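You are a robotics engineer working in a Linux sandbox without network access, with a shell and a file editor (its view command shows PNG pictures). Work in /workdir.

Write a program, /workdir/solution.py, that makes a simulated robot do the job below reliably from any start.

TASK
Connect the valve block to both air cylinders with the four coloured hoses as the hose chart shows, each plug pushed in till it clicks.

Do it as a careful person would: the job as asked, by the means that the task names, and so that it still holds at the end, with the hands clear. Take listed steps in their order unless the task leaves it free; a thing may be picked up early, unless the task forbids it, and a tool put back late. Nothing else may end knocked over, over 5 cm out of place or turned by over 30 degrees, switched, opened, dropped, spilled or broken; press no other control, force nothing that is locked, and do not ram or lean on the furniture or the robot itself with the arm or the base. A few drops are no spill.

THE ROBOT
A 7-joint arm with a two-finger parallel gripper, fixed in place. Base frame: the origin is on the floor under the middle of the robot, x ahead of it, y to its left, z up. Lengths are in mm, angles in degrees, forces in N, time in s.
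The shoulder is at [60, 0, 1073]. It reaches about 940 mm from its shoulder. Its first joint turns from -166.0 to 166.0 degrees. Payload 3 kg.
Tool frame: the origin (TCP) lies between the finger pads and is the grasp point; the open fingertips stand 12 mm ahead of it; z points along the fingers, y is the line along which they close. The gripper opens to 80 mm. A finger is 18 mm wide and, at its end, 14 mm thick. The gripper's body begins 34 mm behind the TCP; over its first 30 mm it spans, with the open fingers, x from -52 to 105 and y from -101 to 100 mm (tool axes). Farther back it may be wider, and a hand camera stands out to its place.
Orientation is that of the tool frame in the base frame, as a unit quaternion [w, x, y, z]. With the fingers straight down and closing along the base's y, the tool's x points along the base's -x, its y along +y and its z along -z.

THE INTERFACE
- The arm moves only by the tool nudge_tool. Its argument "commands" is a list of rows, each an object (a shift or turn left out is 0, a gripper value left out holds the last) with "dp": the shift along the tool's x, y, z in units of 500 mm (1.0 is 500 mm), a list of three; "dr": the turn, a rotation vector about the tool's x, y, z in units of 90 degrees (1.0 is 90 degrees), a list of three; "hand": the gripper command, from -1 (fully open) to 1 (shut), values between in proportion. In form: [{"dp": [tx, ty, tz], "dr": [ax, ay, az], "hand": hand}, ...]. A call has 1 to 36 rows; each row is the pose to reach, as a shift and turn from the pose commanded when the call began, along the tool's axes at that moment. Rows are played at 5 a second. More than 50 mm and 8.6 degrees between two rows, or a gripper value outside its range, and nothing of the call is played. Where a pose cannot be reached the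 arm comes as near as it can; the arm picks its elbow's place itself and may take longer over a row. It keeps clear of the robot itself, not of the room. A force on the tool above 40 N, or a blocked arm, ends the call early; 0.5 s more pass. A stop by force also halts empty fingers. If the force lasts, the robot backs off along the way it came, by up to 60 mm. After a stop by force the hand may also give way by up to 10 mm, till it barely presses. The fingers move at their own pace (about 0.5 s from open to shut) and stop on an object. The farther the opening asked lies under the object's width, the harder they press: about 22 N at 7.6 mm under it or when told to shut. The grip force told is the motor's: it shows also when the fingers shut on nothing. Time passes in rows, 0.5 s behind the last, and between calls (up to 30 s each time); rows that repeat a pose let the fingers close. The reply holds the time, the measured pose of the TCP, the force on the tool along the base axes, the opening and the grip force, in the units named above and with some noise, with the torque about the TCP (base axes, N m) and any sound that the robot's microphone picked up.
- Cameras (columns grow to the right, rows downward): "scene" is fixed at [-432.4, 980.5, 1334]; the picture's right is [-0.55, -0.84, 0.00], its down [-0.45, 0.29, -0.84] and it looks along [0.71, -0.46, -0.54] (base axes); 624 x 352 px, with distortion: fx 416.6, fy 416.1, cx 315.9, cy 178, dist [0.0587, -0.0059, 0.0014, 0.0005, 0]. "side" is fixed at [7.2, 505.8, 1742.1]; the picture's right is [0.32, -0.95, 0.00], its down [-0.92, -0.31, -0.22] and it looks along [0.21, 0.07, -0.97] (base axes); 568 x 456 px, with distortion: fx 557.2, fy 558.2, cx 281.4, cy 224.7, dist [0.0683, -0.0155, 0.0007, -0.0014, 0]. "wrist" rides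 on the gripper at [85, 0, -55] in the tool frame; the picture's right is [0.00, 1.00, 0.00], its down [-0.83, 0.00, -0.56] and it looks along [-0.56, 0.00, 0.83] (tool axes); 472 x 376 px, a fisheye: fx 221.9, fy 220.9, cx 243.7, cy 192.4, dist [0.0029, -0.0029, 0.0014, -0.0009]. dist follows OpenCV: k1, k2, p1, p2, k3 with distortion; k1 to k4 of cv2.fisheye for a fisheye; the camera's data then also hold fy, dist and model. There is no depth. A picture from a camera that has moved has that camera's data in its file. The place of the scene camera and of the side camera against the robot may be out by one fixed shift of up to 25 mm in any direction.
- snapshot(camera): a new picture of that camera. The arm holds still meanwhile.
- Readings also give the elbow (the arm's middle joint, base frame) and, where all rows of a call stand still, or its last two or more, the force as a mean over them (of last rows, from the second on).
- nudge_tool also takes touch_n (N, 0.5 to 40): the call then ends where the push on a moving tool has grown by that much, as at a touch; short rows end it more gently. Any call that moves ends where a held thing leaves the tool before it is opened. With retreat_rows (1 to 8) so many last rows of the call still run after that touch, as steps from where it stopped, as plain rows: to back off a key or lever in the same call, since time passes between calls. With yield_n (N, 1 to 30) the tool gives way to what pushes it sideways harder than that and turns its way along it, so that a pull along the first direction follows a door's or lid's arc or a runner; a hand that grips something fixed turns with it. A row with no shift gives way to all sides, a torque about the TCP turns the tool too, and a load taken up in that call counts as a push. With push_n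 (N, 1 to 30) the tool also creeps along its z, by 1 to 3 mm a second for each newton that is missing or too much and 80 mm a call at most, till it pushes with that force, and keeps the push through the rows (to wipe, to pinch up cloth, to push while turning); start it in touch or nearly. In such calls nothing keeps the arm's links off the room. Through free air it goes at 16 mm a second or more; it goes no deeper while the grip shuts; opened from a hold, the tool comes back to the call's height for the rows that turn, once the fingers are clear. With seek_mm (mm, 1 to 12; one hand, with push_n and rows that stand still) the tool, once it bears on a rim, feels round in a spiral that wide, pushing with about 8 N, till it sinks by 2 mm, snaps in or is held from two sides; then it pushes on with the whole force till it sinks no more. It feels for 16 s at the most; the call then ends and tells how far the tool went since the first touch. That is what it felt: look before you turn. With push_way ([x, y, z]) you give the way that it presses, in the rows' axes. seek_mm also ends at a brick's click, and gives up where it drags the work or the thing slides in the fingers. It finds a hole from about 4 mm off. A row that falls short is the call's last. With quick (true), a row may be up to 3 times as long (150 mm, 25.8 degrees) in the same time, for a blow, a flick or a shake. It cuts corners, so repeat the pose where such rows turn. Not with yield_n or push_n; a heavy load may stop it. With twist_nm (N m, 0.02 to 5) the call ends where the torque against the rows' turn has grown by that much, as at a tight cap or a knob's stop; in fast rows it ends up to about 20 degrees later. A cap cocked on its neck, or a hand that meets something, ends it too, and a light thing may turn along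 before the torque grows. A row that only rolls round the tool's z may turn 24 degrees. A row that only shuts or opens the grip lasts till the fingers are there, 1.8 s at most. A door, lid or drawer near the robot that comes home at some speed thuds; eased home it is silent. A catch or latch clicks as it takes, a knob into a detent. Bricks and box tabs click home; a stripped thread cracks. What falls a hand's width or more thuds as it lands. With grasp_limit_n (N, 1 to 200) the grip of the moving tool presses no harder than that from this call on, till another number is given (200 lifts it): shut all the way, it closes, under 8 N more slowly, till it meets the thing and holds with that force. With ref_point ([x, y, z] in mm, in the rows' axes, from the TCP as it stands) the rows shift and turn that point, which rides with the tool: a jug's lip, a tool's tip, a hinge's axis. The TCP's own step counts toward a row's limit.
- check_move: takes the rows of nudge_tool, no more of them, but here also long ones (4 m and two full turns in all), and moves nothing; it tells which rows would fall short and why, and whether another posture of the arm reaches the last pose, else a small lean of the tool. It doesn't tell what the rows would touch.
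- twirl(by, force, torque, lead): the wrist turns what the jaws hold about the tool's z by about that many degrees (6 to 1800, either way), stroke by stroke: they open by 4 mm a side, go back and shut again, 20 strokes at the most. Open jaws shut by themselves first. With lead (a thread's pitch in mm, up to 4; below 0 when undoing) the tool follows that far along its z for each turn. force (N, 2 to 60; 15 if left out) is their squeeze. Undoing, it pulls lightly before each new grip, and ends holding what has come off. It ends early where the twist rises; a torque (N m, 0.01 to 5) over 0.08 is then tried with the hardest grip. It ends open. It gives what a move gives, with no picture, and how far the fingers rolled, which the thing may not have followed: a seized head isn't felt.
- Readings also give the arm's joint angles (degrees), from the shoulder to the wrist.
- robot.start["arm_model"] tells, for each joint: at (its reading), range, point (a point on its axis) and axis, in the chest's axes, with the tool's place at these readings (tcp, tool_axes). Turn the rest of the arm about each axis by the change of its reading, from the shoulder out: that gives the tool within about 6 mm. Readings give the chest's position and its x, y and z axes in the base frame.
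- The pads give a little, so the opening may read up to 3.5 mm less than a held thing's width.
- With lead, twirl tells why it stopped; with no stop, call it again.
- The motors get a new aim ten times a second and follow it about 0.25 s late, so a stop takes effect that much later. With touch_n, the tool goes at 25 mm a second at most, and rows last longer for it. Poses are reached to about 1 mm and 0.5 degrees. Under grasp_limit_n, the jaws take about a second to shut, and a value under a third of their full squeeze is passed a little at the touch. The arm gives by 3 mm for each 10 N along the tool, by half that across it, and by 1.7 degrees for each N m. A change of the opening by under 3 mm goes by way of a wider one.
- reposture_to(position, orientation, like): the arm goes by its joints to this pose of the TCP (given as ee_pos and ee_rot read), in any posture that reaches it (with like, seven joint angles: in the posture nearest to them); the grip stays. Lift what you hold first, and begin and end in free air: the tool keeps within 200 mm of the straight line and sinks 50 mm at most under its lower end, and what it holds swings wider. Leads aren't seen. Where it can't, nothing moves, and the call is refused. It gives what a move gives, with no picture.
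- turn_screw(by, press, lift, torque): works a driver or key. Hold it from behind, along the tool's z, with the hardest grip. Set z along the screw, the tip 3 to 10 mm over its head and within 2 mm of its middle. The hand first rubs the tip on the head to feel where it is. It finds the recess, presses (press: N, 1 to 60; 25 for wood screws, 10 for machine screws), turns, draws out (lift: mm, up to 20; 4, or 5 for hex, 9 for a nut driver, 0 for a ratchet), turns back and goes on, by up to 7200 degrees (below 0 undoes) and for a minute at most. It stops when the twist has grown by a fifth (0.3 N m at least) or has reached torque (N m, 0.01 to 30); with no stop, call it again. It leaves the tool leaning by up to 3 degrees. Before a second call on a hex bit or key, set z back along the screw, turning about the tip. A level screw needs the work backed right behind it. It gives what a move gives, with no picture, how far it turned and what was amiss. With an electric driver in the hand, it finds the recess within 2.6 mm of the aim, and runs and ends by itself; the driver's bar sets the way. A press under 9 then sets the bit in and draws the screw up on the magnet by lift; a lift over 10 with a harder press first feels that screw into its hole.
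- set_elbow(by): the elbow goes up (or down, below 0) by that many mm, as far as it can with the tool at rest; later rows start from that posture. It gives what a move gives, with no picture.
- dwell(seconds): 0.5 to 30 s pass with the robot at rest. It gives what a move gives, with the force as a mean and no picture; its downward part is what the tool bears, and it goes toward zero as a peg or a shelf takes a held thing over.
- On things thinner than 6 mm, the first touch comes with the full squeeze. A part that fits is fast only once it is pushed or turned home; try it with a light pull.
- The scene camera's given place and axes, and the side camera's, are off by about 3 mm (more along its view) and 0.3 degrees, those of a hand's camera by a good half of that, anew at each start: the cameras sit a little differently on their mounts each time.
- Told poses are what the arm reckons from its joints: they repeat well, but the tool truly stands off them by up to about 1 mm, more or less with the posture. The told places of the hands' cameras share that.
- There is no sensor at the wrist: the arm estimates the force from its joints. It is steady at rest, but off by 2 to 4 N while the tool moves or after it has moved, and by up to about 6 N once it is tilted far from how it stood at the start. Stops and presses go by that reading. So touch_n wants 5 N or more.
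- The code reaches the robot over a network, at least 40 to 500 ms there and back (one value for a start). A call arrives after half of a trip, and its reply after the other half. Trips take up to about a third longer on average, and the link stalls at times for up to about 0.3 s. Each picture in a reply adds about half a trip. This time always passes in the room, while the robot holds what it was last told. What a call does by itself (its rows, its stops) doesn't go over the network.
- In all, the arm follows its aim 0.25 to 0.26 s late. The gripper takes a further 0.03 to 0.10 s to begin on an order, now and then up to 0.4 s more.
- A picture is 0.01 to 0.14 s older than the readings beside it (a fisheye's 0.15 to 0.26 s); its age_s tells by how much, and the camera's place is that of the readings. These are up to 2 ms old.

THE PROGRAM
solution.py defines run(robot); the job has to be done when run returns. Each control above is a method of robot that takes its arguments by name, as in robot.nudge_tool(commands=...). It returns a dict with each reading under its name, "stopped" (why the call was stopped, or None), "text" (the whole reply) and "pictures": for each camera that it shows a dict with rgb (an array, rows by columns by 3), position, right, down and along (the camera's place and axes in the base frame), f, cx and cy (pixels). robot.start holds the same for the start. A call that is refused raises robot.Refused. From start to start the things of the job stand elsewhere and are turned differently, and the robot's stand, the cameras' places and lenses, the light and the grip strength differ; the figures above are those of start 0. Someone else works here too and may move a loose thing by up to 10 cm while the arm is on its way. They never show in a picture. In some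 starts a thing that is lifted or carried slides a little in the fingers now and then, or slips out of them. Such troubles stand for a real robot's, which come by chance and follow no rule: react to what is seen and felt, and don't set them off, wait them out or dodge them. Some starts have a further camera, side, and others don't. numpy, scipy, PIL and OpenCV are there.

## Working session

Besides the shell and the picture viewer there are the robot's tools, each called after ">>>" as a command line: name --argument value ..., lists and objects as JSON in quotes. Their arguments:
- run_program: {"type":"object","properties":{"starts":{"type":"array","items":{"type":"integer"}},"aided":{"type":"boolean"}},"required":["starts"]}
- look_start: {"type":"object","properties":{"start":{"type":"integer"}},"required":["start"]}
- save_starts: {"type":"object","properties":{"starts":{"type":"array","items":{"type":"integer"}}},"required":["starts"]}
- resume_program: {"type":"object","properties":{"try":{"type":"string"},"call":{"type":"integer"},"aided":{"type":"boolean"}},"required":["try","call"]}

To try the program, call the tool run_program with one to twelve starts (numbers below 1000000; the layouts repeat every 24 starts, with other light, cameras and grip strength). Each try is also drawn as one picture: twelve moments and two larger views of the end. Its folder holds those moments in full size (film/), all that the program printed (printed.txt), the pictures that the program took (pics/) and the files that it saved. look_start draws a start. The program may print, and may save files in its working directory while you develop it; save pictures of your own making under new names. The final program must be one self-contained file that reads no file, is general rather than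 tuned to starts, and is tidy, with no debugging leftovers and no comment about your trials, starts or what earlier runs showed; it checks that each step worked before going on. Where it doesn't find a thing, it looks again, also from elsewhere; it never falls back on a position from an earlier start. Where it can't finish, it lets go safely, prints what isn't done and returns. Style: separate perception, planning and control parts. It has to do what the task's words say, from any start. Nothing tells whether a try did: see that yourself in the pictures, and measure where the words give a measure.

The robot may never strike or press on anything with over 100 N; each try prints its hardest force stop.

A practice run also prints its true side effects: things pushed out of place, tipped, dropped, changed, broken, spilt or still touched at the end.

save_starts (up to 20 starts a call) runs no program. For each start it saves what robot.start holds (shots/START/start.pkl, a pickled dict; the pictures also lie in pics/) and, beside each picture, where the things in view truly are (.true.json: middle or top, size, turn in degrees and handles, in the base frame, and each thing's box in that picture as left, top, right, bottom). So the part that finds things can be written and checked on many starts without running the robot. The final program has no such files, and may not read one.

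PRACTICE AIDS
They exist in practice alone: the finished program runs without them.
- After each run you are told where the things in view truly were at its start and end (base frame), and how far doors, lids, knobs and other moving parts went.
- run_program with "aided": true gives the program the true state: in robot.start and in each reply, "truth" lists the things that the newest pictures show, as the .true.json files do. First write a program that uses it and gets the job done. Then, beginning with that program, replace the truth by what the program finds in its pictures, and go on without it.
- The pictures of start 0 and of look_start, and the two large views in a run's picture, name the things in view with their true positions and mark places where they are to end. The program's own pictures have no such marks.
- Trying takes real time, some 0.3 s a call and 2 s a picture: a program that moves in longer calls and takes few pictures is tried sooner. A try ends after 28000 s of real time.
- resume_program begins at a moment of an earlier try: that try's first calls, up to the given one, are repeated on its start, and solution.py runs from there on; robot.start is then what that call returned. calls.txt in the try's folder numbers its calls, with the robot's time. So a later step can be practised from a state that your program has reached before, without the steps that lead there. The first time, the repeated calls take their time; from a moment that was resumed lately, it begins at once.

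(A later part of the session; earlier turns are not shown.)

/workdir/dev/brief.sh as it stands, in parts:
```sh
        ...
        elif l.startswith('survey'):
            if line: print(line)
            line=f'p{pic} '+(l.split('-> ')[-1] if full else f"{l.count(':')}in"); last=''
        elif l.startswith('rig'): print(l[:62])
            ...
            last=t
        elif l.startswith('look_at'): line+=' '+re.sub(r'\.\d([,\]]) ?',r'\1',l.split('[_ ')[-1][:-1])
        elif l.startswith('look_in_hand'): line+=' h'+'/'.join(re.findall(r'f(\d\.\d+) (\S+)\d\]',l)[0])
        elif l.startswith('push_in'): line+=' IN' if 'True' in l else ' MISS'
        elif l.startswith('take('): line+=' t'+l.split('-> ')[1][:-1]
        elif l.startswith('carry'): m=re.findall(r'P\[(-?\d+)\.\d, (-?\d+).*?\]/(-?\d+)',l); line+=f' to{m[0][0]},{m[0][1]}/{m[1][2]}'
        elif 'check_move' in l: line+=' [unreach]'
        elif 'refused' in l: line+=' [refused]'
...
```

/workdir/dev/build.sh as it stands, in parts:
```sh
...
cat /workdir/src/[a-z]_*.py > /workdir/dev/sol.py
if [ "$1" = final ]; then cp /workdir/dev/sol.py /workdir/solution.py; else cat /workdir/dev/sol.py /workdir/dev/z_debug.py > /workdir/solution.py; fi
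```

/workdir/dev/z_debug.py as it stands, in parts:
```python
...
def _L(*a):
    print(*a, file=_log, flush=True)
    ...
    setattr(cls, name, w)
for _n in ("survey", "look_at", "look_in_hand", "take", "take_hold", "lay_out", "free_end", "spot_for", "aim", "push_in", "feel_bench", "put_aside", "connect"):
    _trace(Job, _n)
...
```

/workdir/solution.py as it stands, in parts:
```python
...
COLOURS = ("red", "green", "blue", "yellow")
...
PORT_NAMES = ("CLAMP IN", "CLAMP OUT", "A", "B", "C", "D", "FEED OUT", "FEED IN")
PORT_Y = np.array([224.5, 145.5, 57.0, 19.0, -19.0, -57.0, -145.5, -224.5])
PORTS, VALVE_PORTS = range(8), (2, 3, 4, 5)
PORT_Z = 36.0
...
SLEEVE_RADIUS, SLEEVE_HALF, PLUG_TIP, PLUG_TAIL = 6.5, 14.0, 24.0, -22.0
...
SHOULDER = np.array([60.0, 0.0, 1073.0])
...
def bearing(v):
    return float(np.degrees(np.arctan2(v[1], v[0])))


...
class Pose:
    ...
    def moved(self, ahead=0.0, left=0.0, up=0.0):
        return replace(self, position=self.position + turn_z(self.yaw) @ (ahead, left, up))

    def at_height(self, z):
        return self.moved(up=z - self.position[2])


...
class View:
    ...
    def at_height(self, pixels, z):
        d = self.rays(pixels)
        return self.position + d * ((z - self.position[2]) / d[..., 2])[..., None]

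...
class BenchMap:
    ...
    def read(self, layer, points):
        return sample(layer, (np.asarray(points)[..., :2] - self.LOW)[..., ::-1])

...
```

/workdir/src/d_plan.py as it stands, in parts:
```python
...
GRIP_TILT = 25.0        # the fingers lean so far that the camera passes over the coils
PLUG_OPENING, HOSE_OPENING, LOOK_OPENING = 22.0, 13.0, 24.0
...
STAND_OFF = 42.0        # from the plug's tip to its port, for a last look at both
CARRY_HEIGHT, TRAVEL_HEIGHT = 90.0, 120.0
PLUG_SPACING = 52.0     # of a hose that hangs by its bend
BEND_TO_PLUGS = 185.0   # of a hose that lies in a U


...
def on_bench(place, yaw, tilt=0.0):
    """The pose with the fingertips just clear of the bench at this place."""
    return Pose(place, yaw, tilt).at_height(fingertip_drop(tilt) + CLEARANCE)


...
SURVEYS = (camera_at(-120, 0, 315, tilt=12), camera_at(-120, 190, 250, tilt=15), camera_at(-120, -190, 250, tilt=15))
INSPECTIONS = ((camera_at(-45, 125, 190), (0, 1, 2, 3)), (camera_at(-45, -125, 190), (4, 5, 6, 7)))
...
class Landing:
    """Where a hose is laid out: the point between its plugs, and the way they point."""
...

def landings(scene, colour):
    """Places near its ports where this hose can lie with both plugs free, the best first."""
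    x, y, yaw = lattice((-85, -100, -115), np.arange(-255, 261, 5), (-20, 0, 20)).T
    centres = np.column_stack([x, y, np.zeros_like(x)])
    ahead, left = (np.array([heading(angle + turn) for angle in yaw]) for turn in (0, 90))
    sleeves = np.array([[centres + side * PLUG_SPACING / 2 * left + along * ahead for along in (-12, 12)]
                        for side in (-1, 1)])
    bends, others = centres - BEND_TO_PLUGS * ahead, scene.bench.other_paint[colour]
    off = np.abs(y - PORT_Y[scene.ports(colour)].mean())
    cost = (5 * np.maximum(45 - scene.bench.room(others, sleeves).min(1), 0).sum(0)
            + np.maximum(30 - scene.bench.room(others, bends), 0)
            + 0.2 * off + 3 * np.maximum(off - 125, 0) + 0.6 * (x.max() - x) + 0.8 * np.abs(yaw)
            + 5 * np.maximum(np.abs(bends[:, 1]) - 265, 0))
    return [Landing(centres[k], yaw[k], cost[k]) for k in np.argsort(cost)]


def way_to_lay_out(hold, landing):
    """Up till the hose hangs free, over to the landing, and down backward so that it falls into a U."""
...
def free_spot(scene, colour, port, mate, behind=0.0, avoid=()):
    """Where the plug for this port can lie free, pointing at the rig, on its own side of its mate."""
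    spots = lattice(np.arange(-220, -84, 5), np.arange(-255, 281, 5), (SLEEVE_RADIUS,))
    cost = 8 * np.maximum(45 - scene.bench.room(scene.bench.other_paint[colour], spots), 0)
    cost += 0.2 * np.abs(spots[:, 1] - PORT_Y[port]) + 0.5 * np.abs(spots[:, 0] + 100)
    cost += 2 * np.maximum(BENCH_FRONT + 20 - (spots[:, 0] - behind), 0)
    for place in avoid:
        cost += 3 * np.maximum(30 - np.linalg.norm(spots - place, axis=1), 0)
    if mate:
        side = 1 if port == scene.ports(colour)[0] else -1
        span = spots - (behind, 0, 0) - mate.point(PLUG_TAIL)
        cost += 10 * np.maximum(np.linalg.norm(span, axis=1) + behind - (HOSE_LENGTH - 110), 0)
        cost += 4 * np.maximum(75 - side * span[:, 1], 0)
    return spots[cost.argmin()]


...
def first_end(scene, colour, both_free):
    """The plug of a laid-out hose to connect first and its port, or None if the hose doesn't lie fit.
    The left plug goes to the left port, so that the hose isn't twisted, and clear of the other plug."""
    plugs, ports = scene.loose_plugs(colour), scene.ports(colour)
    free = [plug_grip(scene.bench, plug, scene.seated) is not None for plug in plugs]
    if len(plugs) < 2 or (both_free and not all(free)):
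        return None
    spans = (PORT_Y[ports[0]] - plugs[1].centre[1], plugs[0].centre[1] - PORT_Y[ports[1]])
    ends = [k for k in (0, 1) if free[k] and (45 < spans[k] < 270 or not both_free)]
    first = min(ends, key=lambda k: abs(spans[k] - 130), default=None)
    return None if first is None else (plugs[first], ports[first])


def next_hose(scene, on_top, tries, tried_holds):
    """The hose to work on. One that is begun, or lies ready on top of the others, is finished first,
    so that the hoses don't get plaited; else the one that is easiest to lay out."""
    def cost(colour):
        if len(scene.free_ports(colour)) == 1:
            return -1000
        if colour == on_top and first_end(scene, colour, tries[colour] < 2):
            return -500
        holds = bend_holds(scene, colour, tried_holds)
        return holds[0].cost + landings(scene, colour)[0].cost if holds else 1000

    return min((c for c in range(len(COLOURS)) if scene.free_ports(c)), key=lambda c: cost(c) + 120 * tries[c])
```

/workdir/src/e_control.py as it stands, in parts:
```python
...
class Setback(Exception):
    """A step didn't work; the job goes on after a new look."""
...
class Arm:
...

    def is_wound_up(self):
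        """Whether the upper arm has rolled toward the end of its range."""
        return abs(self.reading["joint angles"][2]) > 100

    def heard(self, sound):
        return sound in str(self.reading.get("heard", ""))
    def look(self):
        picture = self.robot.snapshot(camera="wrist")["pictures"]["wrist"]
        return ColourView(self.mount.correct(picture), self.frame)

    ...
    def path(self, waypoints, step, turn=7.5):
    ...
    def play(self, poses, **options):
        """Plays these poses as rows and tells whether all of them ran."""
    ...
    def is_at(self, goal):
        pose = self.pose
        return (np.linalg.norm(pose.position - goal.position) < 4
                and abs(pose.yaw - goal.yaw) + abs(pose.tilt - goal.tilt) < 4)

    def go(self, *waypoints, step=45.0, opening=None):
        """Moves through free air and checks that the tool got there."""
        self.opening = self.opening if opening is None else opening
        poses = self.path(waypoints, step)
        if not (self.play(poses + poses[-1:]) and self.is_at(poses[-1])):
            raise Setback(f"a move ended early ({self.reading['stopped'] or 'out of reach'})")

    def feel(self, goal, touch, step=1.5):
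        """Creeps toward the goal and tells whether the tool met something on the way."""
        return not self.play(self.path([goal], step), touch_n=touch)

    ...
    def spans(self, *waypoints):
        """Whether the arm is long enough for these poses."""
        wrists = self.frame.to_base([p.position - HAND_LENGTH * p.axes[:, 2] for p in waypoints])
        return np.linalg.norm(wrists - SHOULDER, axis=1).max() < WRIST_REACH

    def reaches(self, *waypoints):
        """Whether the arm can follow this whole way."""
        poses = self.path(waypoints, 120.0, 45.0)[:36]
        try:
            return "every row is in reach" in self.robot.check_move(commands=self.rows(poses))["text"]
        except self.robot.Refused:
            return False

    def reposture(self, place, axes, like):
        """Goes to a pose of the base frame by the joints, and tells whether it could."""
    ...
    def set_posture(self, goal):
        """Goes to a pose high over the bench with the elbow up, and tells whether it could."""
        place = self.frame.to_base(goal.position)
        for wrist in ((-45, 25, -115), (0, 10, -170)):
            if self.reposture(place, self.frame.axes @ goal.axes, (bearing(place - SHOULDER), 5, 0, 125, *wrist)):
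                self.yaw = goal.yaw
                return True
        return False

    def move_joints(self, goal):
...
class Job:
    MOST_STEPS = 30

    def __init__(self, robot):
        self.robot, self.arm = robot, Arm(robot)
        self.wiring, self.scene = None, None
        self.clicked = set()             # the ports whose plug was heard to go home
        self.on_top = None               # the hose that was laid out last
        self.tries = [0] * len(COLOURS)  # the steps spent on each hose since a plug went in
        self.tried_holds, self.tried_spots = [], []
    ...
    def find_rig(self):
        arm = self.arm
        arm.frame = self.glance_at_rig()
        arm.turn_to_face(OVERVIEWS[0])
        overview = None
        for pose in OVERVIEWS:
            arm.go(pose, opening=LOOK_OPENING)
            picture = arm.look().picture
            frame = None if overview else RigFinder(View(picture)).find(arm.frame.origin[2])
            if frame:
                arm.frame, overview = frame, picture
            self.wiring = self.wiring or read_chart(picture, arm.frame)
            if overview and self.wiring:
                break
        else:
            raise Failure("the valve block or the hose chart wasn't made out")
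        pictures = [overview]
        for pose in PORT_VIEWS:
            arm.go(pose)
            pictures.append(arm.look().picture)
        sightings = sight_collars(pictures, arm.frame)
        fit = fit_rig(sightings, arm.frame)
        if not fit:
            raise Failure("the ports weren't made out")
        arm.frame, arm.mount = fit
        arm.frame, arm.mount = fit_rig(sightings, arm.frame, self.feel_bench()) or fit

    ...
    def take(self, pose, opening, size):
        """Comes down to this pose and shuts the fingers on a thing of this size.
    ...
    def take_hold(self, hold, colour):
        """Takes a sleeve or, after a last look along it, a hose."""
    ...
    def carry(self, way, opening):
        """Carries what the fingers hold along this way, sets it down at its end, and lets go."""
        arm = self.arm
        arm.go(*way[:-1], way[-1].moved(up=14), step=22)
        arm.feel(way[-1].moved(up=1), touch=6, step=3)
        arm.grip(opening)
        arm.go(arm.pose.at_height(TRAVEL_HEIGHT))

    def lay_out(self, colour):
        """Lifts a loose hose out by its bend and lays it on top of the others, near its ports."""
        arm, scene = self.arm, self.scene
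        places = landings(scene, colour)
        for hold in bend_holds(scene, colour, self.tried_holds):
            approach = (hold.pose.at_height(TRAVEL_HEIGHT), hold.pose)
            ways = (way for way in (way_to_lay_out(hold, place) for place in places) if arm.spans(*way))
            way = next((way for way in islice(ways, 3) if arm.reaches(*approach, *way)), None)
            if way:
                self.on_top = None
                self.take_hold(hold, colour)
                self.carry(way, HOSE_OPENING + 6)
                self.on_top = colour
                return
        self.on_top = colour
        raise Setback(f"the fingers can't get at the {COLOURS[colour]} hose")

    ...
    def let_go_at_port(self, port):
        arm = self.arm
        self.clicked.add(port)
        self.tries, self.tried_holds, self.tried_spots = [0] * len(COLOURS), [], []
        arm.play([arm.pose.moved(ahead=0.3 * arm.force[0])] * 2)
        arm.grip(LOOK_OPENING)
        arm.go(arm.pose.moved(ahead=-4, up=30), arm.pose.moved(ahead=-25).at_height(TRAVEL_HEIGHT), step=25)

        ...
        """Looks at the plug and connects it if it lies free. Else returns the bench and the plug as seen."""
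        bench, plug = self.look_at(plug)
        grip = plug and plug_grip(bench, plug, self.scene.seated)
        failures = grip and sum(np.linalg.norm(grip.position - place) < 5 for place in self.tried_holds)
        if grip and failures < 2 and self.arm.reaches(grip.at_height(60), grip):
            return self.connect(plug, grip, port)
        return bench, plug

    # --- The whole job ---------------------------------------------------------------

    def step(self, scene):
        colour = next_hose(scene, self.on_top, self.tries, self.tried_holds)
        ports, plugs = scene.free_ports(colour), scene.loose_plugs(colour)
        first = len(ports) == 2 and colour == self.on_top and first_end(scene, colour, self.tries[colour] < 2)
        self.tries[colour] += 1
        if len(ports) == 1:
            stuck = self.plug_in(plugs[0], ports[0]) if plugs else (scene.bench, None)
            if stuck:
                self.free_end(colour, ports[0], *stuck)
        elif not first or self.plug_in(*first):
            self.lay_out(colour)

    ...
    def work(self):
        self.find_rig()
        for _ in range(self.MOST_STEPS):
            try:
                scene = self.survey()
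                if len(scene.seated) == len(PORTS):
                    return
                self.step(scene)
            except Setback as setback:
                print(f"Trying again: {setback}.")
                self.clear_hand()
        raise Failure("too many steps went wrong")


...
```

View /workdir/v/a.png

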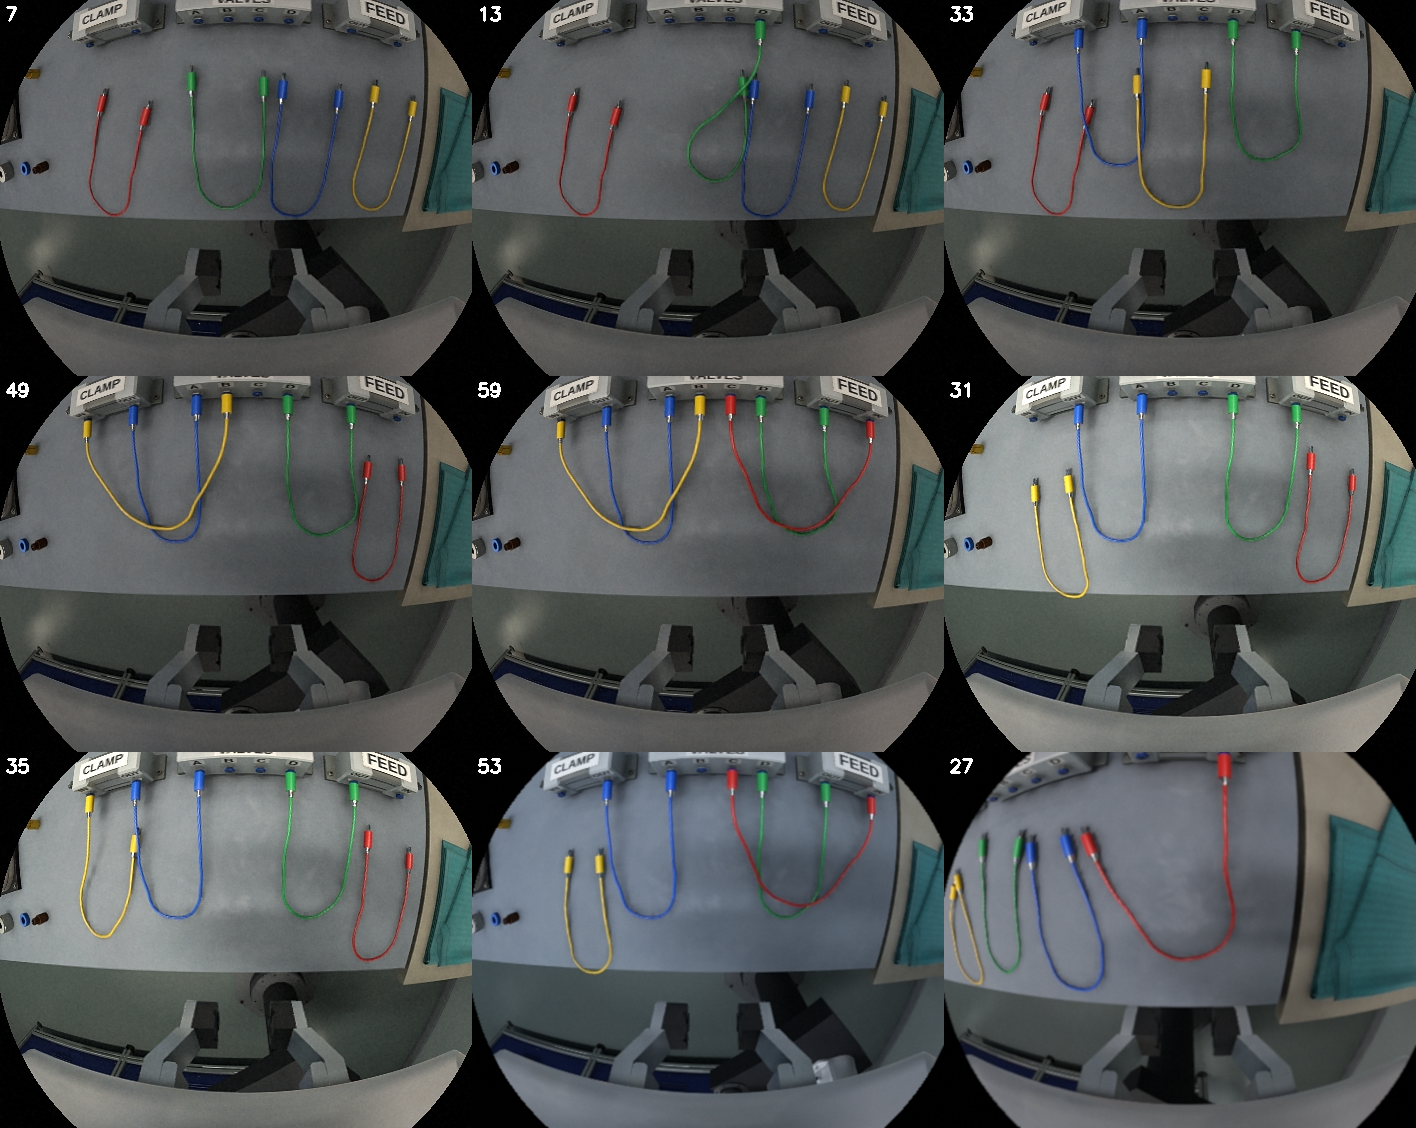

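```bash
cd /workdir; python3 - <<'P'
def sub(p,pairs):
    s=open(p).read()
    for a,b in pairs:
        assert s.count(a)==1,(a,s.count(a))
        s=s.replace(a,b)
    open(p,'w').write(s)
sub('src/d_plan.py',[
("PLUG_SPACING = 52.0     # of a hose that hangs by its bend\nBEND_TO_PLUGS = 185.0   # of a hose that lies in a U\n",
 "PLUG_SPACING, BEND_TO_PLUGS = 72.0, 185.0  # of a hose that lies in a U\n"),
("def landings(scene, colour):","def landings(scene, colour, avoid):"),
("            + 0.2 * off + 3 * np.maximum(off - 125, 0) + 0.6 * (x.max() - x) + 0.8 * np.abs(yaw)\n",
 "            + 0.3 * off + 3 * np.maximum(off - 125, 0) + 0.5 * (x.max() - x) + 0.8 * np.abs(yaw)\n"),
("    return [Landing(centres[k]","""    for place in avoid:
        cost += 2 * np.maximum(15 - np.linalg.norm(centres - place, axis=1), 0)
    return [Landing(centres[k]"""),
("abs(spans[k] - 130), default=None)","max(3 * (110 - spans[k]), spans[k] - 110), default=None)"),
("(45 < spans[k] < 270 or not both_free)","(55 < spans[k] < 280 or not both_free)"),
("first_end(scene, colour, tries[colour] < 2)","first_end(scene, colour, tries[colour] < PATIENCE)"),
("""        return holds[0].cost + landings(scene, colour)[0].cost if holds else 1000
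""","""        left, right = scene.ports(colour)
        enclosed = any(ports[0] < left and right < ports[1] for ports in map(scene.free_ports, range(len(COLOURS)))
                       if len(ports) == 2)
        return holds[0].cost + landings(scene, colour, ())[0].cost + 90 * enclosed if holds else 1000
"""),
("so that the hoses don't get plaited; else the one that is easiest to lay out.","so that the hoses don't get plaited; else the one that is easiest to lay out, outer ones first."),
("CARRY_HEIGHT, TRAVEL_HEIGHT = 90.0, 120.0\n","CARRY_HEIGHT, TRAVEL_HEIGHT = 90.0, 120.0\nPATIENCE = 3            # how often a hose is laid out to get both its plugs free\n"),
])
sub('src/e_control.py',[
('''    def is_wound_up(self):
        """Whether the upper arm has rolled toward the end of its range."""
        return abs(self.reading["joint angles"][2]) > 100

''',''),
('''        for wrist in ((-45, 25, -115), (0, 10, -170)):
            if self.reposture(place, self.frame.axes @ goal.axes, (bearing(place - SHOULDER), 5, 0, 125, *wrist)):
                self.yaw = goal.yaw
                return True
        return False
''','''        way = bearing(place - SHOULDER)
        for like in ((way - 55, 20, 65, 135, -35, 40, -120), (way, 5, 0, 125, -45, 25, -115), (way, 5, 0, 125, 0, 10, -170)):
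            if self.reposture(place, self.frame.axes @ goal.axes, like):
                self.yaw = goal.yaw
                return True
        return False

    def go_and_unwind(self, goal, opening):
        """Goes to a pose high over the bench, and sets the posture anew if joints have drifted toward their limits."""
        self.opening = opening
        poses = self.path([goal], 45.0)
        self.play(poses + poses[-1:])
        _, _, upper_arm, _, forearm, wrist, _ = self.reading["joint angles"]
        easy = 15 < upper_arm < 130 and abs(forearm) < 80 and wrist > 15
        if not (easy and self.is_at(goal)) and self.pose.position[2] > TRAVEL_HEIGHT + 30:
            self.set_posture(goal)
        if not self.is_at(goal):
            self.go(goal)
'''),
('''            arm.go(pose, opening=LOOK_OPENING)
            if not benches and arm.is_wound_up():
                arm.set_posture(pose)
            view = arm.look()
''','''            if not benches:
                arm.go_and_unwind(pose, LOOK_OPENING)
            elif arm.reaches(pose):
                arm.go(pose)
            view = arm.look()
'''),
("        places = landings(scene, colour)\n","        places = landings(scene, colour, self.tried_spots)\n"),
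('''            ways = (way for way in (way_to_lay_out(hold, place) for place in places) if arm.spans(*way))
            way = next((way for way in islice(ways, 3) if arm.reaches(*approach, *way)), None)
            if way:
                self.on_top = None
                self.take_hold(hold, colour)
                self.carry(way, HOSE_OPENING + 6)
                self.on_top = colour
                return
''','''            for place in islice((p for p in places if arm.spans(*way_to_lay_out(hold, p))), 3):
                way = way_to_lay_out(hold, place)
                if arm.reaches(*approach, *way):
                    self.on_top = None
                    self.take_hold(hold, colour)
                    self.carry(way, HOSE_OPENING + 6)
                    self.tried_spots.append(place.centre)
                    self.tried_holds.pop()
                    self.on_top = colour
                    return
'''),
("first_end(scene, colour, self.tries[colour] < 2)","first_end(scene, colour, self.tries[colour] < PATIENCE)"),
('''    # --- The whole job ---''','''    def press_home(self, plug, port):
        """Takes a plug that stands in its port without having clicked, and pushes it as far as it goes."""
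        arm = self.arm
        grip = on_bench(np.array([plug.centre[0] - 3.5, PORT_Y[port], 0]), 0.0, GRIP_TILT).moved(up=PORT_Z - SLEEVE_RADIUS)
        arm.go(grip.moved(ahead=-25).at_height(TRAVEL_HEIGHT), opening=PLUG_OPENING)
        self.take(grip, PLUG_OPENING, 2 * SLEEVE_RADIUS)
        if not arm.feel(grip.moved(ahead=22), touch=22):
            raise Setback(f"the plug in {PORT_NAMES[port]} didn't come home")
        self.let_go_at_port(port)

    def inspect(self):
        """Looks at the ports from close above, and tells whether every plug stands fully in its own."""
        for pose, ports in INSPECTIONS:
            self.arm.go(pose)
            view = self.arm.look()
            for port in ports:
                plug = seated_plug(view, port, self.wiring[port])
                if not plug or plug.centre[0] < -SLEEVE_HALF - 4:
                    self.clicked.discard(port)
        self.arm.go(SURVEYS[0])
        return len(self.clicked) == len(PORTS)

    # --- The whole job ---'''),
('''                if len(scene.seated) == len(PORTS):
                    return
                self.step(scene)
''','''                unsure = sorted(set(scene.seated) - self.clicked)
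                if unsure:
                    self.press_home(scene.seated[unsure[0]], unsure[0])
                elif len(scene.seated) < len(PORTS):
                    self.step(scene)
                elif self.inspect():
                    return
'''),
("    MOST_STEPS = 30","    MOST_STEPS = 36"),
])
s=open('dev/z_debug.py').read()
s=s.replace('"put_aside", "connect")','"put_aside", "connect", "press_home")')
s+='''
_insp = Job.inspect
def _in(self):
    global seated_plug
    old, out = seated_plug, []
    def sp(v, p, c):
        r = old(v, p, c); out.append(f"{r.centre[0]+14:.1f}/{r.fit:.2f}" if r else "none"); return r
    seated_plug = sp
    try: return _insp(self)
    finally: seated_plug = old; _L("inspect", *out)
Job.inspect = _in
'''
open('dev/z_debug.py','w').write(s)
s=open('dev/brief.sh').read()
s=s.replace("        elif 'check_move' in l","        elif l.startswith(('inspect','press_home')): line+=' '+l[:100]\n        elif 'check_move' in l")
s=s.replace("""line+=' t'+l.split('-> ')[1][:-1]""","""e=float(l.split('-> ')[1]); line+=f' up{e:.1f}' if abs(e)>1.2 else ''""")
s=s.replace("""line+=' h'+'/'.join(re.findall(r'f(\\d\\.\\d+) (\\S+)\\d\\]',l)[0])""","""line+=' h'+re.findall(r'f\\d\\.\\d+ -?(\\S+)\\d\\]',l)[0]""")
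s=s.replace("""l.split('[_ ')[-1][:-1])""","""re.sub(r'/f0.9[5-9]','',l.split('[_ ')[-1][:-1]))""")
s=s.replace("""            if line: print(line)
""","""            if line: print(line,end=' | ')
""")
open('dev/brief.sh','w').write(s)
P
dev/build.sh; python3 -c "import ast;ast.parse(open('solution.py').read())"
```

```text
(no output)
```

>>> run_program --starts '[27,35,24,25,26,28,29,32]'

```text
start 27: the program ran to its end; ended at 485 s after 271 calls; force stops 0; side effects: none; picture: runs/024_start27/film.png
truly, at the start (base frame, mm): red air hose middle [386.0, 426.0, 743.0]; red plug middle [464.0, 522.0, 746.0], turned -59.0 degrees; red plug middle [508.0, 449.0, 746.0], turned -59.0 degrees; green air hose middle [470.0, 461.0, 744.0]; green plug middle [584.0, 453.0, 746.0], turned -118.0 degrees; green plug middle [545.0, 379.0, 746.0], turned -118.0 degrees; blue air hose middle [393.0, 245.0, 743.0]; blue plug middle [476.0, 336.0, 746.0], turned -62.0 degrees; blue plug middle [515.0, 262.0, 746.0], turned -62.0 degrees; yellow air hose middle [401.0, 22.0, 743.0]; yellow plug middle [484.0, 113.0, 746.0], turned -62.0 degrees; yellow plug middle [523.0, 39.0, 746.0], turned -62.0 degrees
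truly, at the end (base frame, mm): red air hose middle [500.0, 159.0, 758.0]; red plug middle [606.0, 261.0, 776.0], turned -90.0 degrees; red plug middle [606.0, 55.0, 776.0], turned -90.0 degrees; green air hose middle [502.0, 169.0, 761.0]; green plug middle [606.0, 223.0, 777.0], turned -90.0 degrees; green plug middle [606.0, 135.0, 776.0], turned -90.0 degrees; blue air hose middle [491.0, 379.0, 758.0]; blue plug middle [606.0, 425.0, 776.0], turned -90.0 degrees; blue plug middle [606.0, 337.0, 776.0], turned -90.0 degrees; yellow air hose middle [500.0, 403.0, 757.0]; yellow plug middle [606.0, 505.0, 776.0], turned -90.0 degrees; yellow plug middle [606.0, 299.0, 776.0], turned -90.0 degrees; hose chart middle [843.0, 329.0, 873.0], turned -98.0 degrees
All four hoses are connected.

start 35: the program ran to its end; ended at 596 s after 316 calls; force stops 0; side effects: none; picture: runs/024_start35/film.png
truly, at the start (base frame, mm): red air hose middle [430.0, 560.0, 743.0]; red plug middle [553.0, 550.0, 746.0], turned -115.0 degrees; red plug middle [518.0, 473.0, 746.0], turned -115.0 degrees; green air hose middle [409.0, 299.0, 743.0]; green plug middle [503.0, 382.0, 746.0], turned -66.0 degrees; green plug middle [530.0, 305.0, 747.0], turned -68.0 degrees; blue air hose middle [475.0, 297.0, 747.0]; blue plug middle [560.0, 259.0, 748.0], turned 78.0 degrees; blue plug middle [515.0, 178.0, 747.0], turned 8.0 degrees; yellow air hose middle [463.0, 162.0, 743.0]; yellow plug middle [582.0, 166.0, 746.0], turned -115.0 degrees; yellow plug middle [562.0, 82.0, 746.0], turned -110.0 degrees
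truly, at the end (base frame, mm): red air hose middle [500.0, 158.0, 758.0]; red plug middle [606.0, 261.0, 776.0], turned -90.0 degrees; red plug middle [606.0, 55.0, 776.0], turned -90.0 degrees; green air hose middle [492.0, 183.0, 758.0]; green plug middle [606.0, 223.0, 776.0], turned -90.0 degrees; green plug middle [606.0, 135.0, 775.0], turned -90.0 degrees; blue air hose middle [492.0, 380.0, 761.0]; blue plug middle [606.0, 337.0, 776.0], turned 90.0 degrees; blue plug middle [606.0, 425.0, 776.0], turned 90.0 degrees; yellow air hose middle [500.0, 402.0, 758.0]; yellow plug middle [606.0, 505.0, 776.0], turned -90.0 degrees; yellow plug middle [606.0, 299.0, 776.0], turned -90.0 degrees
Trying again: a finger came down on something.
All four hoses are connected.

start 24: the program ran to its end; ended at 42 s after 23 calls; force stops 0; side effects: none; picture: runs/024_start24/film.png
truly, at the start (base frame, mm): red air hose middle [-13.0, 614.0, 743.0]; red plug middle [-8.0, 738.0, 746.0], turned -22.0 degrees; red plug middle [70.0, 706.0, 746.0], turned -22.0 degrees; green air hose middle [110.0, 623.0, 743.0]; green plug middle [190.0, 716.0, 746.0], turned -60.0 degrees; green plug middle [232.0, 644.0, 746.0], turned -59.0 degrees; blue air hose middle [89.0, 520.0, 744.0]; blue plug middle [135.0, 643.0, 746.0], turned -37.0 degrees; blue plug middle [207.0, 561.0, 746.0], turned -50.0 degrees; yellow air hose middle [246.0, 464.0, 743.0]; yellow plug middle [325.0, 559.0, 746.0], turned -60.0 degrees; yellow plug middle [367.0, 487.0, 746.0], turned -60.0 degrees
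truly, at the end (base frame, mm): red air hose middle [-13.0, 614.0, 743.0]; red plug middle [-8.0, 738.0, 746.0], turned -22.0 degrees; red plug middle [70.0, 706.0, 746.0], turned -22.0 degrees; green air hose middle [110.0, 623.0, 743.0]; green plug middle [190.0, 716.0, 746.0], turned -60.0 degrees; green plug middle [232.0, 644.0, 746.0], turned -59.0 degrees; blue air hose middle [89.0, 520.0, 744.0]; blue plug middle [135.0, 643.0, 746.0], turned -37.0 degrees; blue plug middle [207.0, 561.0, 746.0], turned -50.0 degrees; yellow air hose middle [246.0, 464.0, 743.0]; yellow plug middle [325.0, 559.0, 746.0], turned -60.0 degrees; yellow plug middle [367.0, 487.0, 746.0], turned -60.0 degrees; hose chart middle [351.0, 880.0, 873.0], turned -47.0 degrees; teal work shirt middle [572.0, 181.0, 749.0], its own corners (two of the hem, then the upper outer ends) [[507.0, 388.0, 742.0], [498.0, 376.0, 752.0], [682.0, 345.0, 745.0], [703.0, 348.0, 749.0]], the middle of its top edge [361.0, 186.0, 761.0], 31% lying open
Not done: a move ended early (out of reach).

start 25: the program ran to its end; ended at 585 s after 367 calls; force stops 0; side effects: none; picture: runs/024_start25/film.png
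truly, at the start (base frame, mm): red air hose middle [2.0, 557.0, 743.0]; red plug middle [23.0, 678.0, 746.0], turned -30.0 degrees; red plug middle [96.0, 637.0, 746.0], turned -30.0 degrees; green air hose middle [100.0, 467.0, 744.0]; green plug middle [196.0, 543.0, 746.0], turned -70.0 degrees; green plug middle [224.0, 465.0, 746.0], turned -72.0 degrees; blue air hose middle [158.0, 513.0, 743.0]; blue plug middle [205.0, 625.0, 746.0], turned -48.0 degrees; blue plug middle [269.0, 570.0, 746.0], turned -42.0 degrees; yellow air hose middle [219.0, 291.0, 743.0]; yellow plug middle [291.0, 392.0, 746.0], turned -55.0 degrees; yellow plug middle [338.0, 323.0, 746.0], turned -55.0 degrees; teal work shirt middle [572.0, 111.0, 749.0], its own corners (two of the hem, then the upper outer ends) [[507.0, 317.0, 742.0], [498.0, 305.0, 752.0], [682.0, 274.0, 745.0], [703.0, 277.0, 749.0]], the middle of its top edge [361.0, 115.0, 761.0], 31% lying open
truly, at the end (base frame, mm): red air hose middle [277.0, 430.0, 757.0]; red plug middle [279.0, 578.0, 775.0], turned -45.0 degrees; red plug middle [425.0, 432.0, 776.0], turned -45.0 degrees; green air hose middle [254.0, 442.0, 758.0]; green plug middle [306.0, 551.0, 776.0], turned -45.0 degrees; green plug middle [368.0, 489.0, 776.0], turned -45.0 degrees; blue air hose middle [113.0, 583.0, 760.0]; blue plug middle [225.0, 631.0, 776.0], turned 135.0 degrees; blue plug middle [163.0, 694.0, 776.0], turned 135.0 degrees; yellow air hose middle [104.0, 604.0, 758.0]; yellow plug middle [107.0, 750.0, 776.0], turned -45.0 degrees; yellow plug middle [252.0, 605.0, 776.0], turned -45.0 degrees; hose chart middle [364.0, 806.0, 873.0], turned -36.0 degrees
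Trying again: the plug didn't go into A.
All four hoses are connected.

start 26: the program ran to its end; ended at 1241 s after 671 calls; force stops 0; side effects: none; picture: runs/024_start26/film.png
truly, at the start (base frame, mm): red air hose middle [47.0, 556.0, 743.0]; red plug middle [76.0, 676.0, 746.0], turned -34.0 degrees; red plug middle [146.0, 630.0, 746.0], turned -35.0 degrees; green air hose middle [90.0, 601.0, 744.0]; green plug middle [157.0, 719.0, 746.0], turned -43.0 degrees; green plug middle [197.0, 632.0, 746.0], turned -48.0 degrees; blue air hose middle [178.0, 526.0, 743.0]; blue plug middle [265.0, 614.0, 746.0], turned -65.0 degrees; blue plug middle [301.0, 538.0, 746.0], turned -65.0 degrees; yellow air hose middle [305.0, 369.0, 743.0]; yellow plug middle [345.0, 486.0, 746.0], turned -39.0 degrees; yellow plug middle [410.0, 433.0, 746.0], turned -39.0 degrees; teal work shirt middle [572.0, 181.0, 749.0], its own corners (two of the hem, then the upper outer ends) [[507.0, 388.0, 742.0], [498.0, 376.0, 752.0], [682.0, 345.0, 745.0], [703.0, 348.0, 749.0]], the middle of its top edge [361.0, 186.0, 761.0], 31% lying open
truly, at the end (base frame, mm): red air hose middle [276.0, 503.0, 758.0]; red plug middle [425.0, 503.0, 776.0], turned 135.0 degrees; red plug middle [279.0, 648.0, 776.0], turned 135.0 degrees; green air hose middle [254.0, 513.0, 759.0]; green plug middle [306.0, 621.0, 776.0], turned -45.0 degrees; green plug middle [368.0, 559.0, 777.0], turned -46.0 degrees; blue air hose middle [117.0, 649.0, 763.0]; blue plug middle [225.0, 702.0, 776.0], turned 135.0 degrees; blue plug middle [163.0, 764.0, 776.0], turned 134.0 degrees; yellow air hose middle [131.0, 603.0, 755.0]; yellow plug middle [251.0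, 674.0, 776.0], turned -46.0 degrees; yellow plug middle [74.0, 634.0, 747.0], turned 61.0 degrees; worn collet middle [-141.0, 820.0, 759.0], turned -45.0 degrees; new collet middle [-7.0, 955.0, 759.0], turned -45.0 degrees; thrust ring middle [-198.0, 877.0, 746.0], turned -45.0 degrees; hose chart middle [369.0, 893.0, 873.0], turned -52.0 degrees
Trying again: a move ended early (out of reach).
Trying again: a finger came down on something.
Trying again: the yellow hose isn't where it was.
Trying again: a finger came down on something.
Trying again: a finger came down on something.
Trying again: a finger came down on something.
Trying again: the fingers shut to 0.0 mm instead of 4.
Trying again: a finger came down on something.
Trying again: the yellow hose isn't where it was.
Trying again: a move ended early (out of reach).
Trying again: the plug didn't go into CLAMP IN.
Trying again: the plug didn't go into CLAMP IN.
Trying again: the fingers shut to 0.0 mm instead of 4.
Trying again: the yellow hose isn't where it was.
Trying again: a finger came down on something.
Trying again: the fingers can't get at the yellow plug.
Trying again: the fingers can't get at the yellow plug.
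Not done: too many steps went wrong.

start 28: the program ran to its end; ended at 784 s after 370 calls; force stops 0; side effects: none; picture: runs/024_start28/film.png
truly, at the start (base frame, mm): red air hose middle [130.0, 579.0, 742.0]; red plug middle [200.0, 683.0, 746.0], turned -52.0 degrees; red plug middle [250.0, 609.0, 746.0], turned -54.0 degrees; green air hose middle [233.0, 570.0, 744.0]; green plug middle [292.0, 678.0, 746.0], turned -49.0 degrees; green plug middle [348.0, 616.0, 746.0], turned -49.0 degrees; blue air hose middle [337.0, 535.0, 743.0]; blue plug middle [423.0, 624.0, 746.0], turned -64.0 degrees; blue plug middle [460.0, 548.0, 746.0], turned -64.0 degrees; yellow air hose middle [301.0, 464.0, 744.0]; yellow plug middle [393.0, 549.0, 746.0], turned -64.0 degrees; yellow plug middle [422.0, 471.0, 746.0], turned -67.0 degrees
truly, at the end (base frame, mm): red air hose middle [416.0, 503.0, 761.0]; red plug middle [420.0, 649.0, 776.0], turned -45.0 degrees; red plug middle [566.0, 503.0, 776.0], turned -46.0 degrees; green air hose middle [397.0, 511.0, 757.0]; green plug middle [447.0, 622.0, 776.0], turned -45.0 degrees; green plug middle [509.0, 560.0, 776.0], turned -45.0 degrees; blue air hose middle [256.0, 651.0, 759.0]; blue plug middle [304.0, 765.0, 776.0], turned -45.0 degrees; blue plug middle [366.0, 702.0, 776.0], turned -45.0 degrees; yellow air hose middle [246.0, 674.0, 758.0]; yellow plug middle [248.0, 821.0, 776.0], turned -45.0 degrees; yellow plug middle [394.0, 675.0, 776.0], turned -45.0 degrees
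All four hoses are connected.

start 29: the program ran to its end; ended at 693 s after 336 calls; force stops 0; side effects: none; picture: runs/024_start29/film.png
truly, at the start (base frame, mm): red air hose middle [76.0, 487.0, 742.0]; red plug middle [55.0, 609.0, 746.0], turned -10.0 degrees; red plug middle [137.0, 594.0, 746.0], turned -10.0 degrees; green air hose middle [246.0, 423.0, 744.0]; green plug middle [279.0, 540.0, 746.0], turned -34.0 degrees; green plug middle [346.0, 497.0, 746.0], turned -39.0 degrees; blue air hose middle [268.0, 413.0, 743.0]; blue plug middle [331.0, 532.0, 746.0], turned -41.0 degrees; blue plug middle [373.0, 453.0, 746.0], turned -44.0 degrees; yellow air hose middle [323.0, 251.0, 743.0]; yellow plug middle [322.0, 374.0, 746.0], turned -20.0 degrees; yellow plug middle [401.0, 346.0, 746.0], turned -20.0 degrees
truly, at the end (base frame, mm): red air hose middle [347.0, 431.0, 760.0]; red plug middle [350.0, 578.0, 776.0], turned -45.0 degrees; red plug middle [495.0, 432.0, 776.0], turned -45.0 degrees; green air hose middle [335.0, 433.0, 756.0]; green plug middle [377.0, 551.0, 776.0], turned -45.0 degrees; green plug middle [439.0, 489.0, 776.0], turned -45.0 degrees; blue air hose middle [188.0, 578.0, 761.0]; blue plug middle [296.0, 632.0, 776.0], turned 135.0 degrees; blue plug middle [234.0, 694.0, 776.0], turned 135.0 degrees; yellow air hose middle [175.0, 603.0, 758.0]; yellow plug middle [177.0, 750.0, 776.0], turned -45.0 degrees; yellow plug middle [323.0, 605.0, 776.0], turned -45.0 degrees; hose chart middle [480.0, 791.0, 873.0], turned -58.0 degrees
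Trying again: a finger came down on something.
All four hoses are connected.

start 32: the program ran to its end; ended at 801 s after 380 calls; force stops 0; side effects: none; picture: runs/024_start32/film.png
truly, at the start (base frame, mm): red air hose middle [22.0, 620.0, 743.0]; red plug middle [94.0, 721.0, 746.0], turned -55.0 degrees; red plug middle [141.0, 651.0, 746.0], turned -55.0 degrees; green air hose middle [211.0, 407.0, 744.0]; green plug middle [261.0, 520.0, 746.0], turned -44.0 degrees; green plug middle [321.0, 462.0, 746.0], turned -44.0 degrees; blue air hose middle [287.0, 426.0, 743.0]; blue plug middle [343.0, 536.0, 746.0], turned -47.0 degrees; blue plug middle [400.0, 474.0, 746.0], turned -47.0 degrees; yellow air hose middle [355.0, 265.0, 743.0]; yellow plug middle [384.0, 385.0, 746.0], turned -33.0 degrees; yellow plug middle [454.0, 339.0, 746.0], turned -33.0 degrees; hose chart middle [531.0, 675.0, 873.0], turned -46.0 degrees
truly, at the end (base frame, mm): red air hose middle [348.0, 430.0, 757.0]; red plug middle [350.0, 578.0, 776.0], turned -45.0 degrees; red plug middle [496.0, 432.0, 776.0], turned -45.0 degrees; green air hose middle [334.0, 434.0, 758.0]; green plug middle [377.0, 551.0, 776.0], turned -45.0 degrees; green plug middle [439.0, 489.0, 776.0], turned -45.0 degrees; blue air hose middle [187.0, 579.0, 759.0]; blue plug middle [234.0, 694.0, 776.0], turned -46.0 degrees; blue plug middle [296.0, 631.0, 776.0], turned -45.0 degrees; yellow air hose middle [175.0, 603.0, 758.0]; yellow plug middle [177.0, 750.0, 776.0], turned -45.0 degrees; yellow plug middle [323.0, 605.0, 776.0], turned -45.0 degrees; hose chart middle [531.0, 675.0, 873.0], turned -46.0 degrees
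Trying again: a finger came down on something.
Trying again: a finger came down on something.
Trying again: the plug didn't go into D.
All four hoses are connected.
```

```bash
cd /workdir; dev/brief.sh 024_start26; echo; tail -9 runs/024_start24/log.txt | cut -c1-150; for s in 25 28 32; do dev/brief.sh 024_start$s; done
```

```text
== 024_start26
rig [274.3, 670.6, 739.9] 44.92 mount [0.4, 0.9, -1.4] [ 0.07 
 [repos] | p5 0in Yhold196@-268,-246/-86c12 to-83,225/-90 !! a move ended early (out of reach) | p8 0in Rhold212@-264,7/-120c21 to-53,-205/-90 | p10 0in !! a finger came down on something Bhold224@-227,9/31c25 | p13 0in Rhold196@-282,-211/-45c10 to-53,-220/-90 | p15 0in Yhold288@-237,-243/-127c51 !! the yellow hose isn't where it was | p17 0in !! a finger came down on something Ghold232@-245,-53/-108c28 | p19 0in !! a finger came down on something Bhold144@-234,-104/-24c31 | p21 0in Yhold140@-266,-164/38c36 to-53,160/-90 | p23 0in yellow[-99,181]/52 [unreach] !! a finger came down on something Yhold196@-238,258/-30c11 | p26 0in Rhold196@-287,-243/-61c11 to-68,-205/-90 | p28 0in red[-104,-191]/-16 h49.8 h49.6 IN | p32 1in red[-106,-273]/-58 h50.2 h49.9 IN [repos] | p36 2in !! the fingers shut to 0.0 mm instead of 4 Yhold196@-240,254/-25c11 | p38 2in Yhold192@-235,253/-28c12 to-53,160/-90 | p42 2in !! a finger came down on something Ghold216@-250,-68/-91c21 | p46 2in Bhold124@-193,-29/6c41 to-54,100/-70 | p50 2in Ghold196@-263,-73/-56c11 to-54,-109/-70 | p54 2in green[-92,-85]/11 h49.8 h50.4 IN | p60 3in green[-65,-179]/3 h52.5 h51.3 IN | p66 4in Yhold192@-254,123/-35c12 to-53,175/-90 | p68 4in yellow[-102,122]/-67 h50.6 h51.6 IN | p73 5in yellow[-158,144]/76 h50.2 h49.7 IN POP | p77 5in None [unreach] Yhold170@-240,-11/-166c72 !! the yellow hose isn't where it was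 | p82 5in [unreach] Yhold126@-279,43/-144c53 to-75,135/0 !! a move ended early (out of reach) [repos] | p84 5in yellow[-169,0]/-122 Yhold-22@-169,0/-122c4 to-130,225/0 | p86 5in yellow[-97,217]/37 h54.3 h54.8 MISS h54.3 MISS h53.7 MISS to-130,195/0 !! the plug didn't go into CLAMP IN | p93 5in yellow[-93,194]/11 h51.9 h51.7 MISS h51.5 MISS h51.5 MISS to-130,255/0 !! the plug didn't go into CLAMP IN | p100 5in yellow[-83,221]/87 [unreach] !! the fingers shut to 0.0 mm instead of 4 Yhold32@-96,171/59c16 | p104 5in yellow[-84,221]/86 [unreach] Yhold48@-107,158/54c34 to-110,140/0 | p108 5in None [unreach] Yhold58@-348,-43/-140c32 !! the yellow hose isn't where it was | p111 5in yellow[-201,114]/130 [unreach] [unreach] [unreach] !! a finger came down on something Yhold100@-181,7/25c41 | p114 5in Bhold196@-294,79/-108c14 to-53,180/-90 | p116 5in blue[-90,167]/18 h49.4 h49.3 IN | p120 6in blue[-75,213]/26 h50.6 h50.3 IN | p124 7in yellow[-166,114]/110 [unreach] [unreach] [unreach] [unreach] [unreach] [unreach] [unreach] [unreach] !! the fingers can't get at the yellow plug | p126 7in yellow[-166,113]/110 [unreach] [unreach] [unreach] [unreach] [unreach] [unreach] [unreach] [unreach] !! the fingers can't get at the yellow plug

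  #12 t27 nudge 2 P[-141.0, -0.7, 285.9]/-0/45 F[-2, 1, 1] w23.6 q[-9, -12, 87, 136, -62, 15, -87]  
  #13 pic 0
  #14 t34 nudge 8 P[-146.0, 177.6, 76.5]/-20/45 F[-2, 0, 1] w23.6 q[-46, -54, 138, 101, -24, 30, -76]  
  #15 pic 1
  #16 t37 nudge 6 P[-123.3, -0.4, 113.5]/0/25 F[-1, 0, 2] w23.6 q[-78, -26, 154, 129, -29, 7, -116]  
  #17 pic 2
  #18 t39 nudge 6 P[-137.1, -111.8, 89.9]/13/38 F[-1, 0, 1] w23.6 q[-68, -37, 134, 146, -22, -32, -134]  
  #19 t40 nudge 3 P[-137.1, -111.8, 89.8]/13/38 F[-1, 0, 0] w23.6 q[-68, -37, 134, 146, -22, -32, -134]  
  #20 t42 nudge 2 P[-137.1, -112.0, 119.9]/13/38 F[-1, 0, 0] w23.6 q[-65, -31, 130, 148, -24, -28, -136]  
== 024_start25
rig [273.8, 600.0, 739.9] 44.94 mount [-1.5, 0.1, -3.4] [ 0.05
 [repos] | p5 0in Rhold196@-297,138/-77c13 to-53,-245/-90 | p7 0in [unreach] [unreach] [unreach] [unreach] [unreach] [unreach] [unreach] [unreach] [unreach] up-7.0 Yhold164@-318,-141/-146c30 to-53,155/-90 | p9 0in yellow[-93,196]/28 h51.3 h50.0 IN | p13 1in yellow[-131,233]/52 [unreach] [unreach] Yhold-22@-131,233/52c5 to-130,225/0 | p15 1in yellow[-96,226]/42 [unreach] Yhold-22@-96,226/42c4 to-130,195/0 | p18 1in yellow[-96,196]/36 up1.7 h55.3 h53.0 IN | p22 2in Rhold196@-277,-235/-89c13 to-53,-145/-90 | p24 2in red[-80,-177]/5 h50.6 h51.0 IN [repos] | p28 3in red[-86,-88]/20 h50.9 h50.5 IN | p34 4in Bhold196@-221,15/-87c13 to-54,125/-70 | p38 4in Ghold196@-290,66/-104c13 to-54,-114/-70 | p40 4in green[-88,-96]/14 h51.5 h51.1 IN [repos] | p44 5in green[-66,-160]/6 h50.1 h49.8 IN | p48 6in Bhold196@-291,66/-70c12 to-54,130/-70 | p50 6in Bhold196@-264,57/-69c12 to-54,120/-70 | p52 6in blue[-103,65]/31 h58.2 h57.8 MISS h57.3 MISS h57.2 MISS to-165,0/0 !! the plug didn't go into A | p58 6in blue[-109,153]/22 h51.2 h50.4 IN | p62 7in blue[-134,-6]/-35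 h51.4 h51.5 IN [repos] | p66 8in inspect 0.2/0.94 1.9/0.98 2.0/0.99 -0.0/0.94 -0.2/0.94 1.2/0.93 1.3/0.93 0.3/0.94
== 024_start28
rig [415.9, 671.9, 739.3] 45.12 mount [1.3, 1.1, 2.2] [ 0.12 -
 [repos] | p5 0in Yhold196@-299,-38/-117c15 to-54,159/-110 | p7 0in yellow[-73,196]/-28 h48.5 h49.4 IN | p11 1in yellow[-92,130]/-11 h48.6 h50.4 IN | p15 2in up-7.5 Rhold196@-340,143/-99c18 to-53,-205/-90 | p17 2in Rhold196@-271,-196/-101c13 to-53,-220/-90 | p19 2in Bhold196@-224,-15/-110c14 to-68,105/-90 | p21 2in Ghold200@-279,52/-76c14 to-53,-100/-90 | p23 2in green[-72,-78]/-6 h49.7 h48.9 IN | p27 3in green[-95,-157]/-10 Ghold32@-148,-147/-19c12 to-90,-135/0 | p30 3in green[-92,-148]/-11 h50.3 h48.8 IN | p34 4in Rhold196@-272,-222/-88c13 to-53,-230/-90 | p36 4in Bhold196@-286,120/-92c13 to-54,109/-110 | p38 4in Rhold196@-272,-231/-91c13 to-53,-245/-90 | p40 4in Bhold196@-261,180/-116c14 to-54,115/-70 | p42 4in blue[-70,78]/24 h52.7 h51.7 IN | p46 5in blue[-90,139]/12 h50.4 h49.1 IN | p50 6in Rhold196@-271,-245/-91c13 to-53,-230/-90 | p52 6in Rhold196@-272,-229/-91c13 to-53,-245/-90 | p54 6in Rhold196@-271,-244/-89c13 to-68,-225/-90 | p56 6in red[-103,-210]/-20 h49.6 h50.4 IN | p60 7in red[-94,-254]/-38 h50.3 h50.7 IN | p64 8in inspect 0.6/0.94 1.6/0.98 1.7/0.98 -0.0/0.94 0.1/0.94 1.3/0.92 1.5/0.93 -0.0/0.94
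== 024_start32
rig [343.6, 599.8, 739.7] 45.02 mount [-0.3, 1.0, -1.4] [ 0.12
 [repos] | p5 0in Yhold196@-307,-265/-81c14 to-53,90/-90 | p7 0in yellow[-81,77]/9 h49.9 h49.3 IN [repos] | p11 1in yellow[-81,130]/10 h50.5 h49.6 IN | p15 2in Rhold196@-291,248/-98c13 to-53,-215/-90 | p17 2in !! a finger came down on something Bhold188@-241,-71/-99c16 | p19 2in Rhold196@-274,-205/-99c13 to-53,-230/-90 | p21 2in !! a finger came down on something Bhold164@-233,-107/-43c23 | p23 2in Ghold212@-302,-64/-50c18 to-68,-125/-90 | p25 2in Bhold172@-236,-56/-125c23 to-54,125/-70 | p27 2in blue[-102,149]/49 h51.1 h50.7 IN | p31 3in blue[-140,172]/36 [unreach] Bhold68@-206,113/47c30 to-90,145/0 | p34 3in blue[-100,167]/12 h48.7 h49.8 IN | p38 4in Rhold196@-274,-232/-88c13 to-53,-70/-90 | p40 4in red[-82,-91]/9 h49.8 h50.3 IN | p44 5in red[-87,-16]/33 h50.8 h50.1 IN | p48 6in up-6.7 Ghold196@-326,-163/-62c15 to-54,-114/-70 | p50 6in Ghold196@-263,-188/-61c11 to-54,-120/-110 | p52 6in Ghold196@-262,-43/-112c14 to-54,-109/-70 | p54 6in green[-90,-95]/5 h50.9 h51.3 MISS h51.0 MISS h51.2 MISS to-165,0/0 !! the plug didn't go into D [repos] | p60 6in green[-71,-143]/8 h50.3 h49.5 IN | p64 7in green[-130,2]/20 h50.8 h50.1 IN | p68 8in inspect 0.2/0.93 1.9/0.98 1.7/0.98 0.2/0.94 -0.2/0.93 0.0/0.92 0.1/0.93 0.2/0.94
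```

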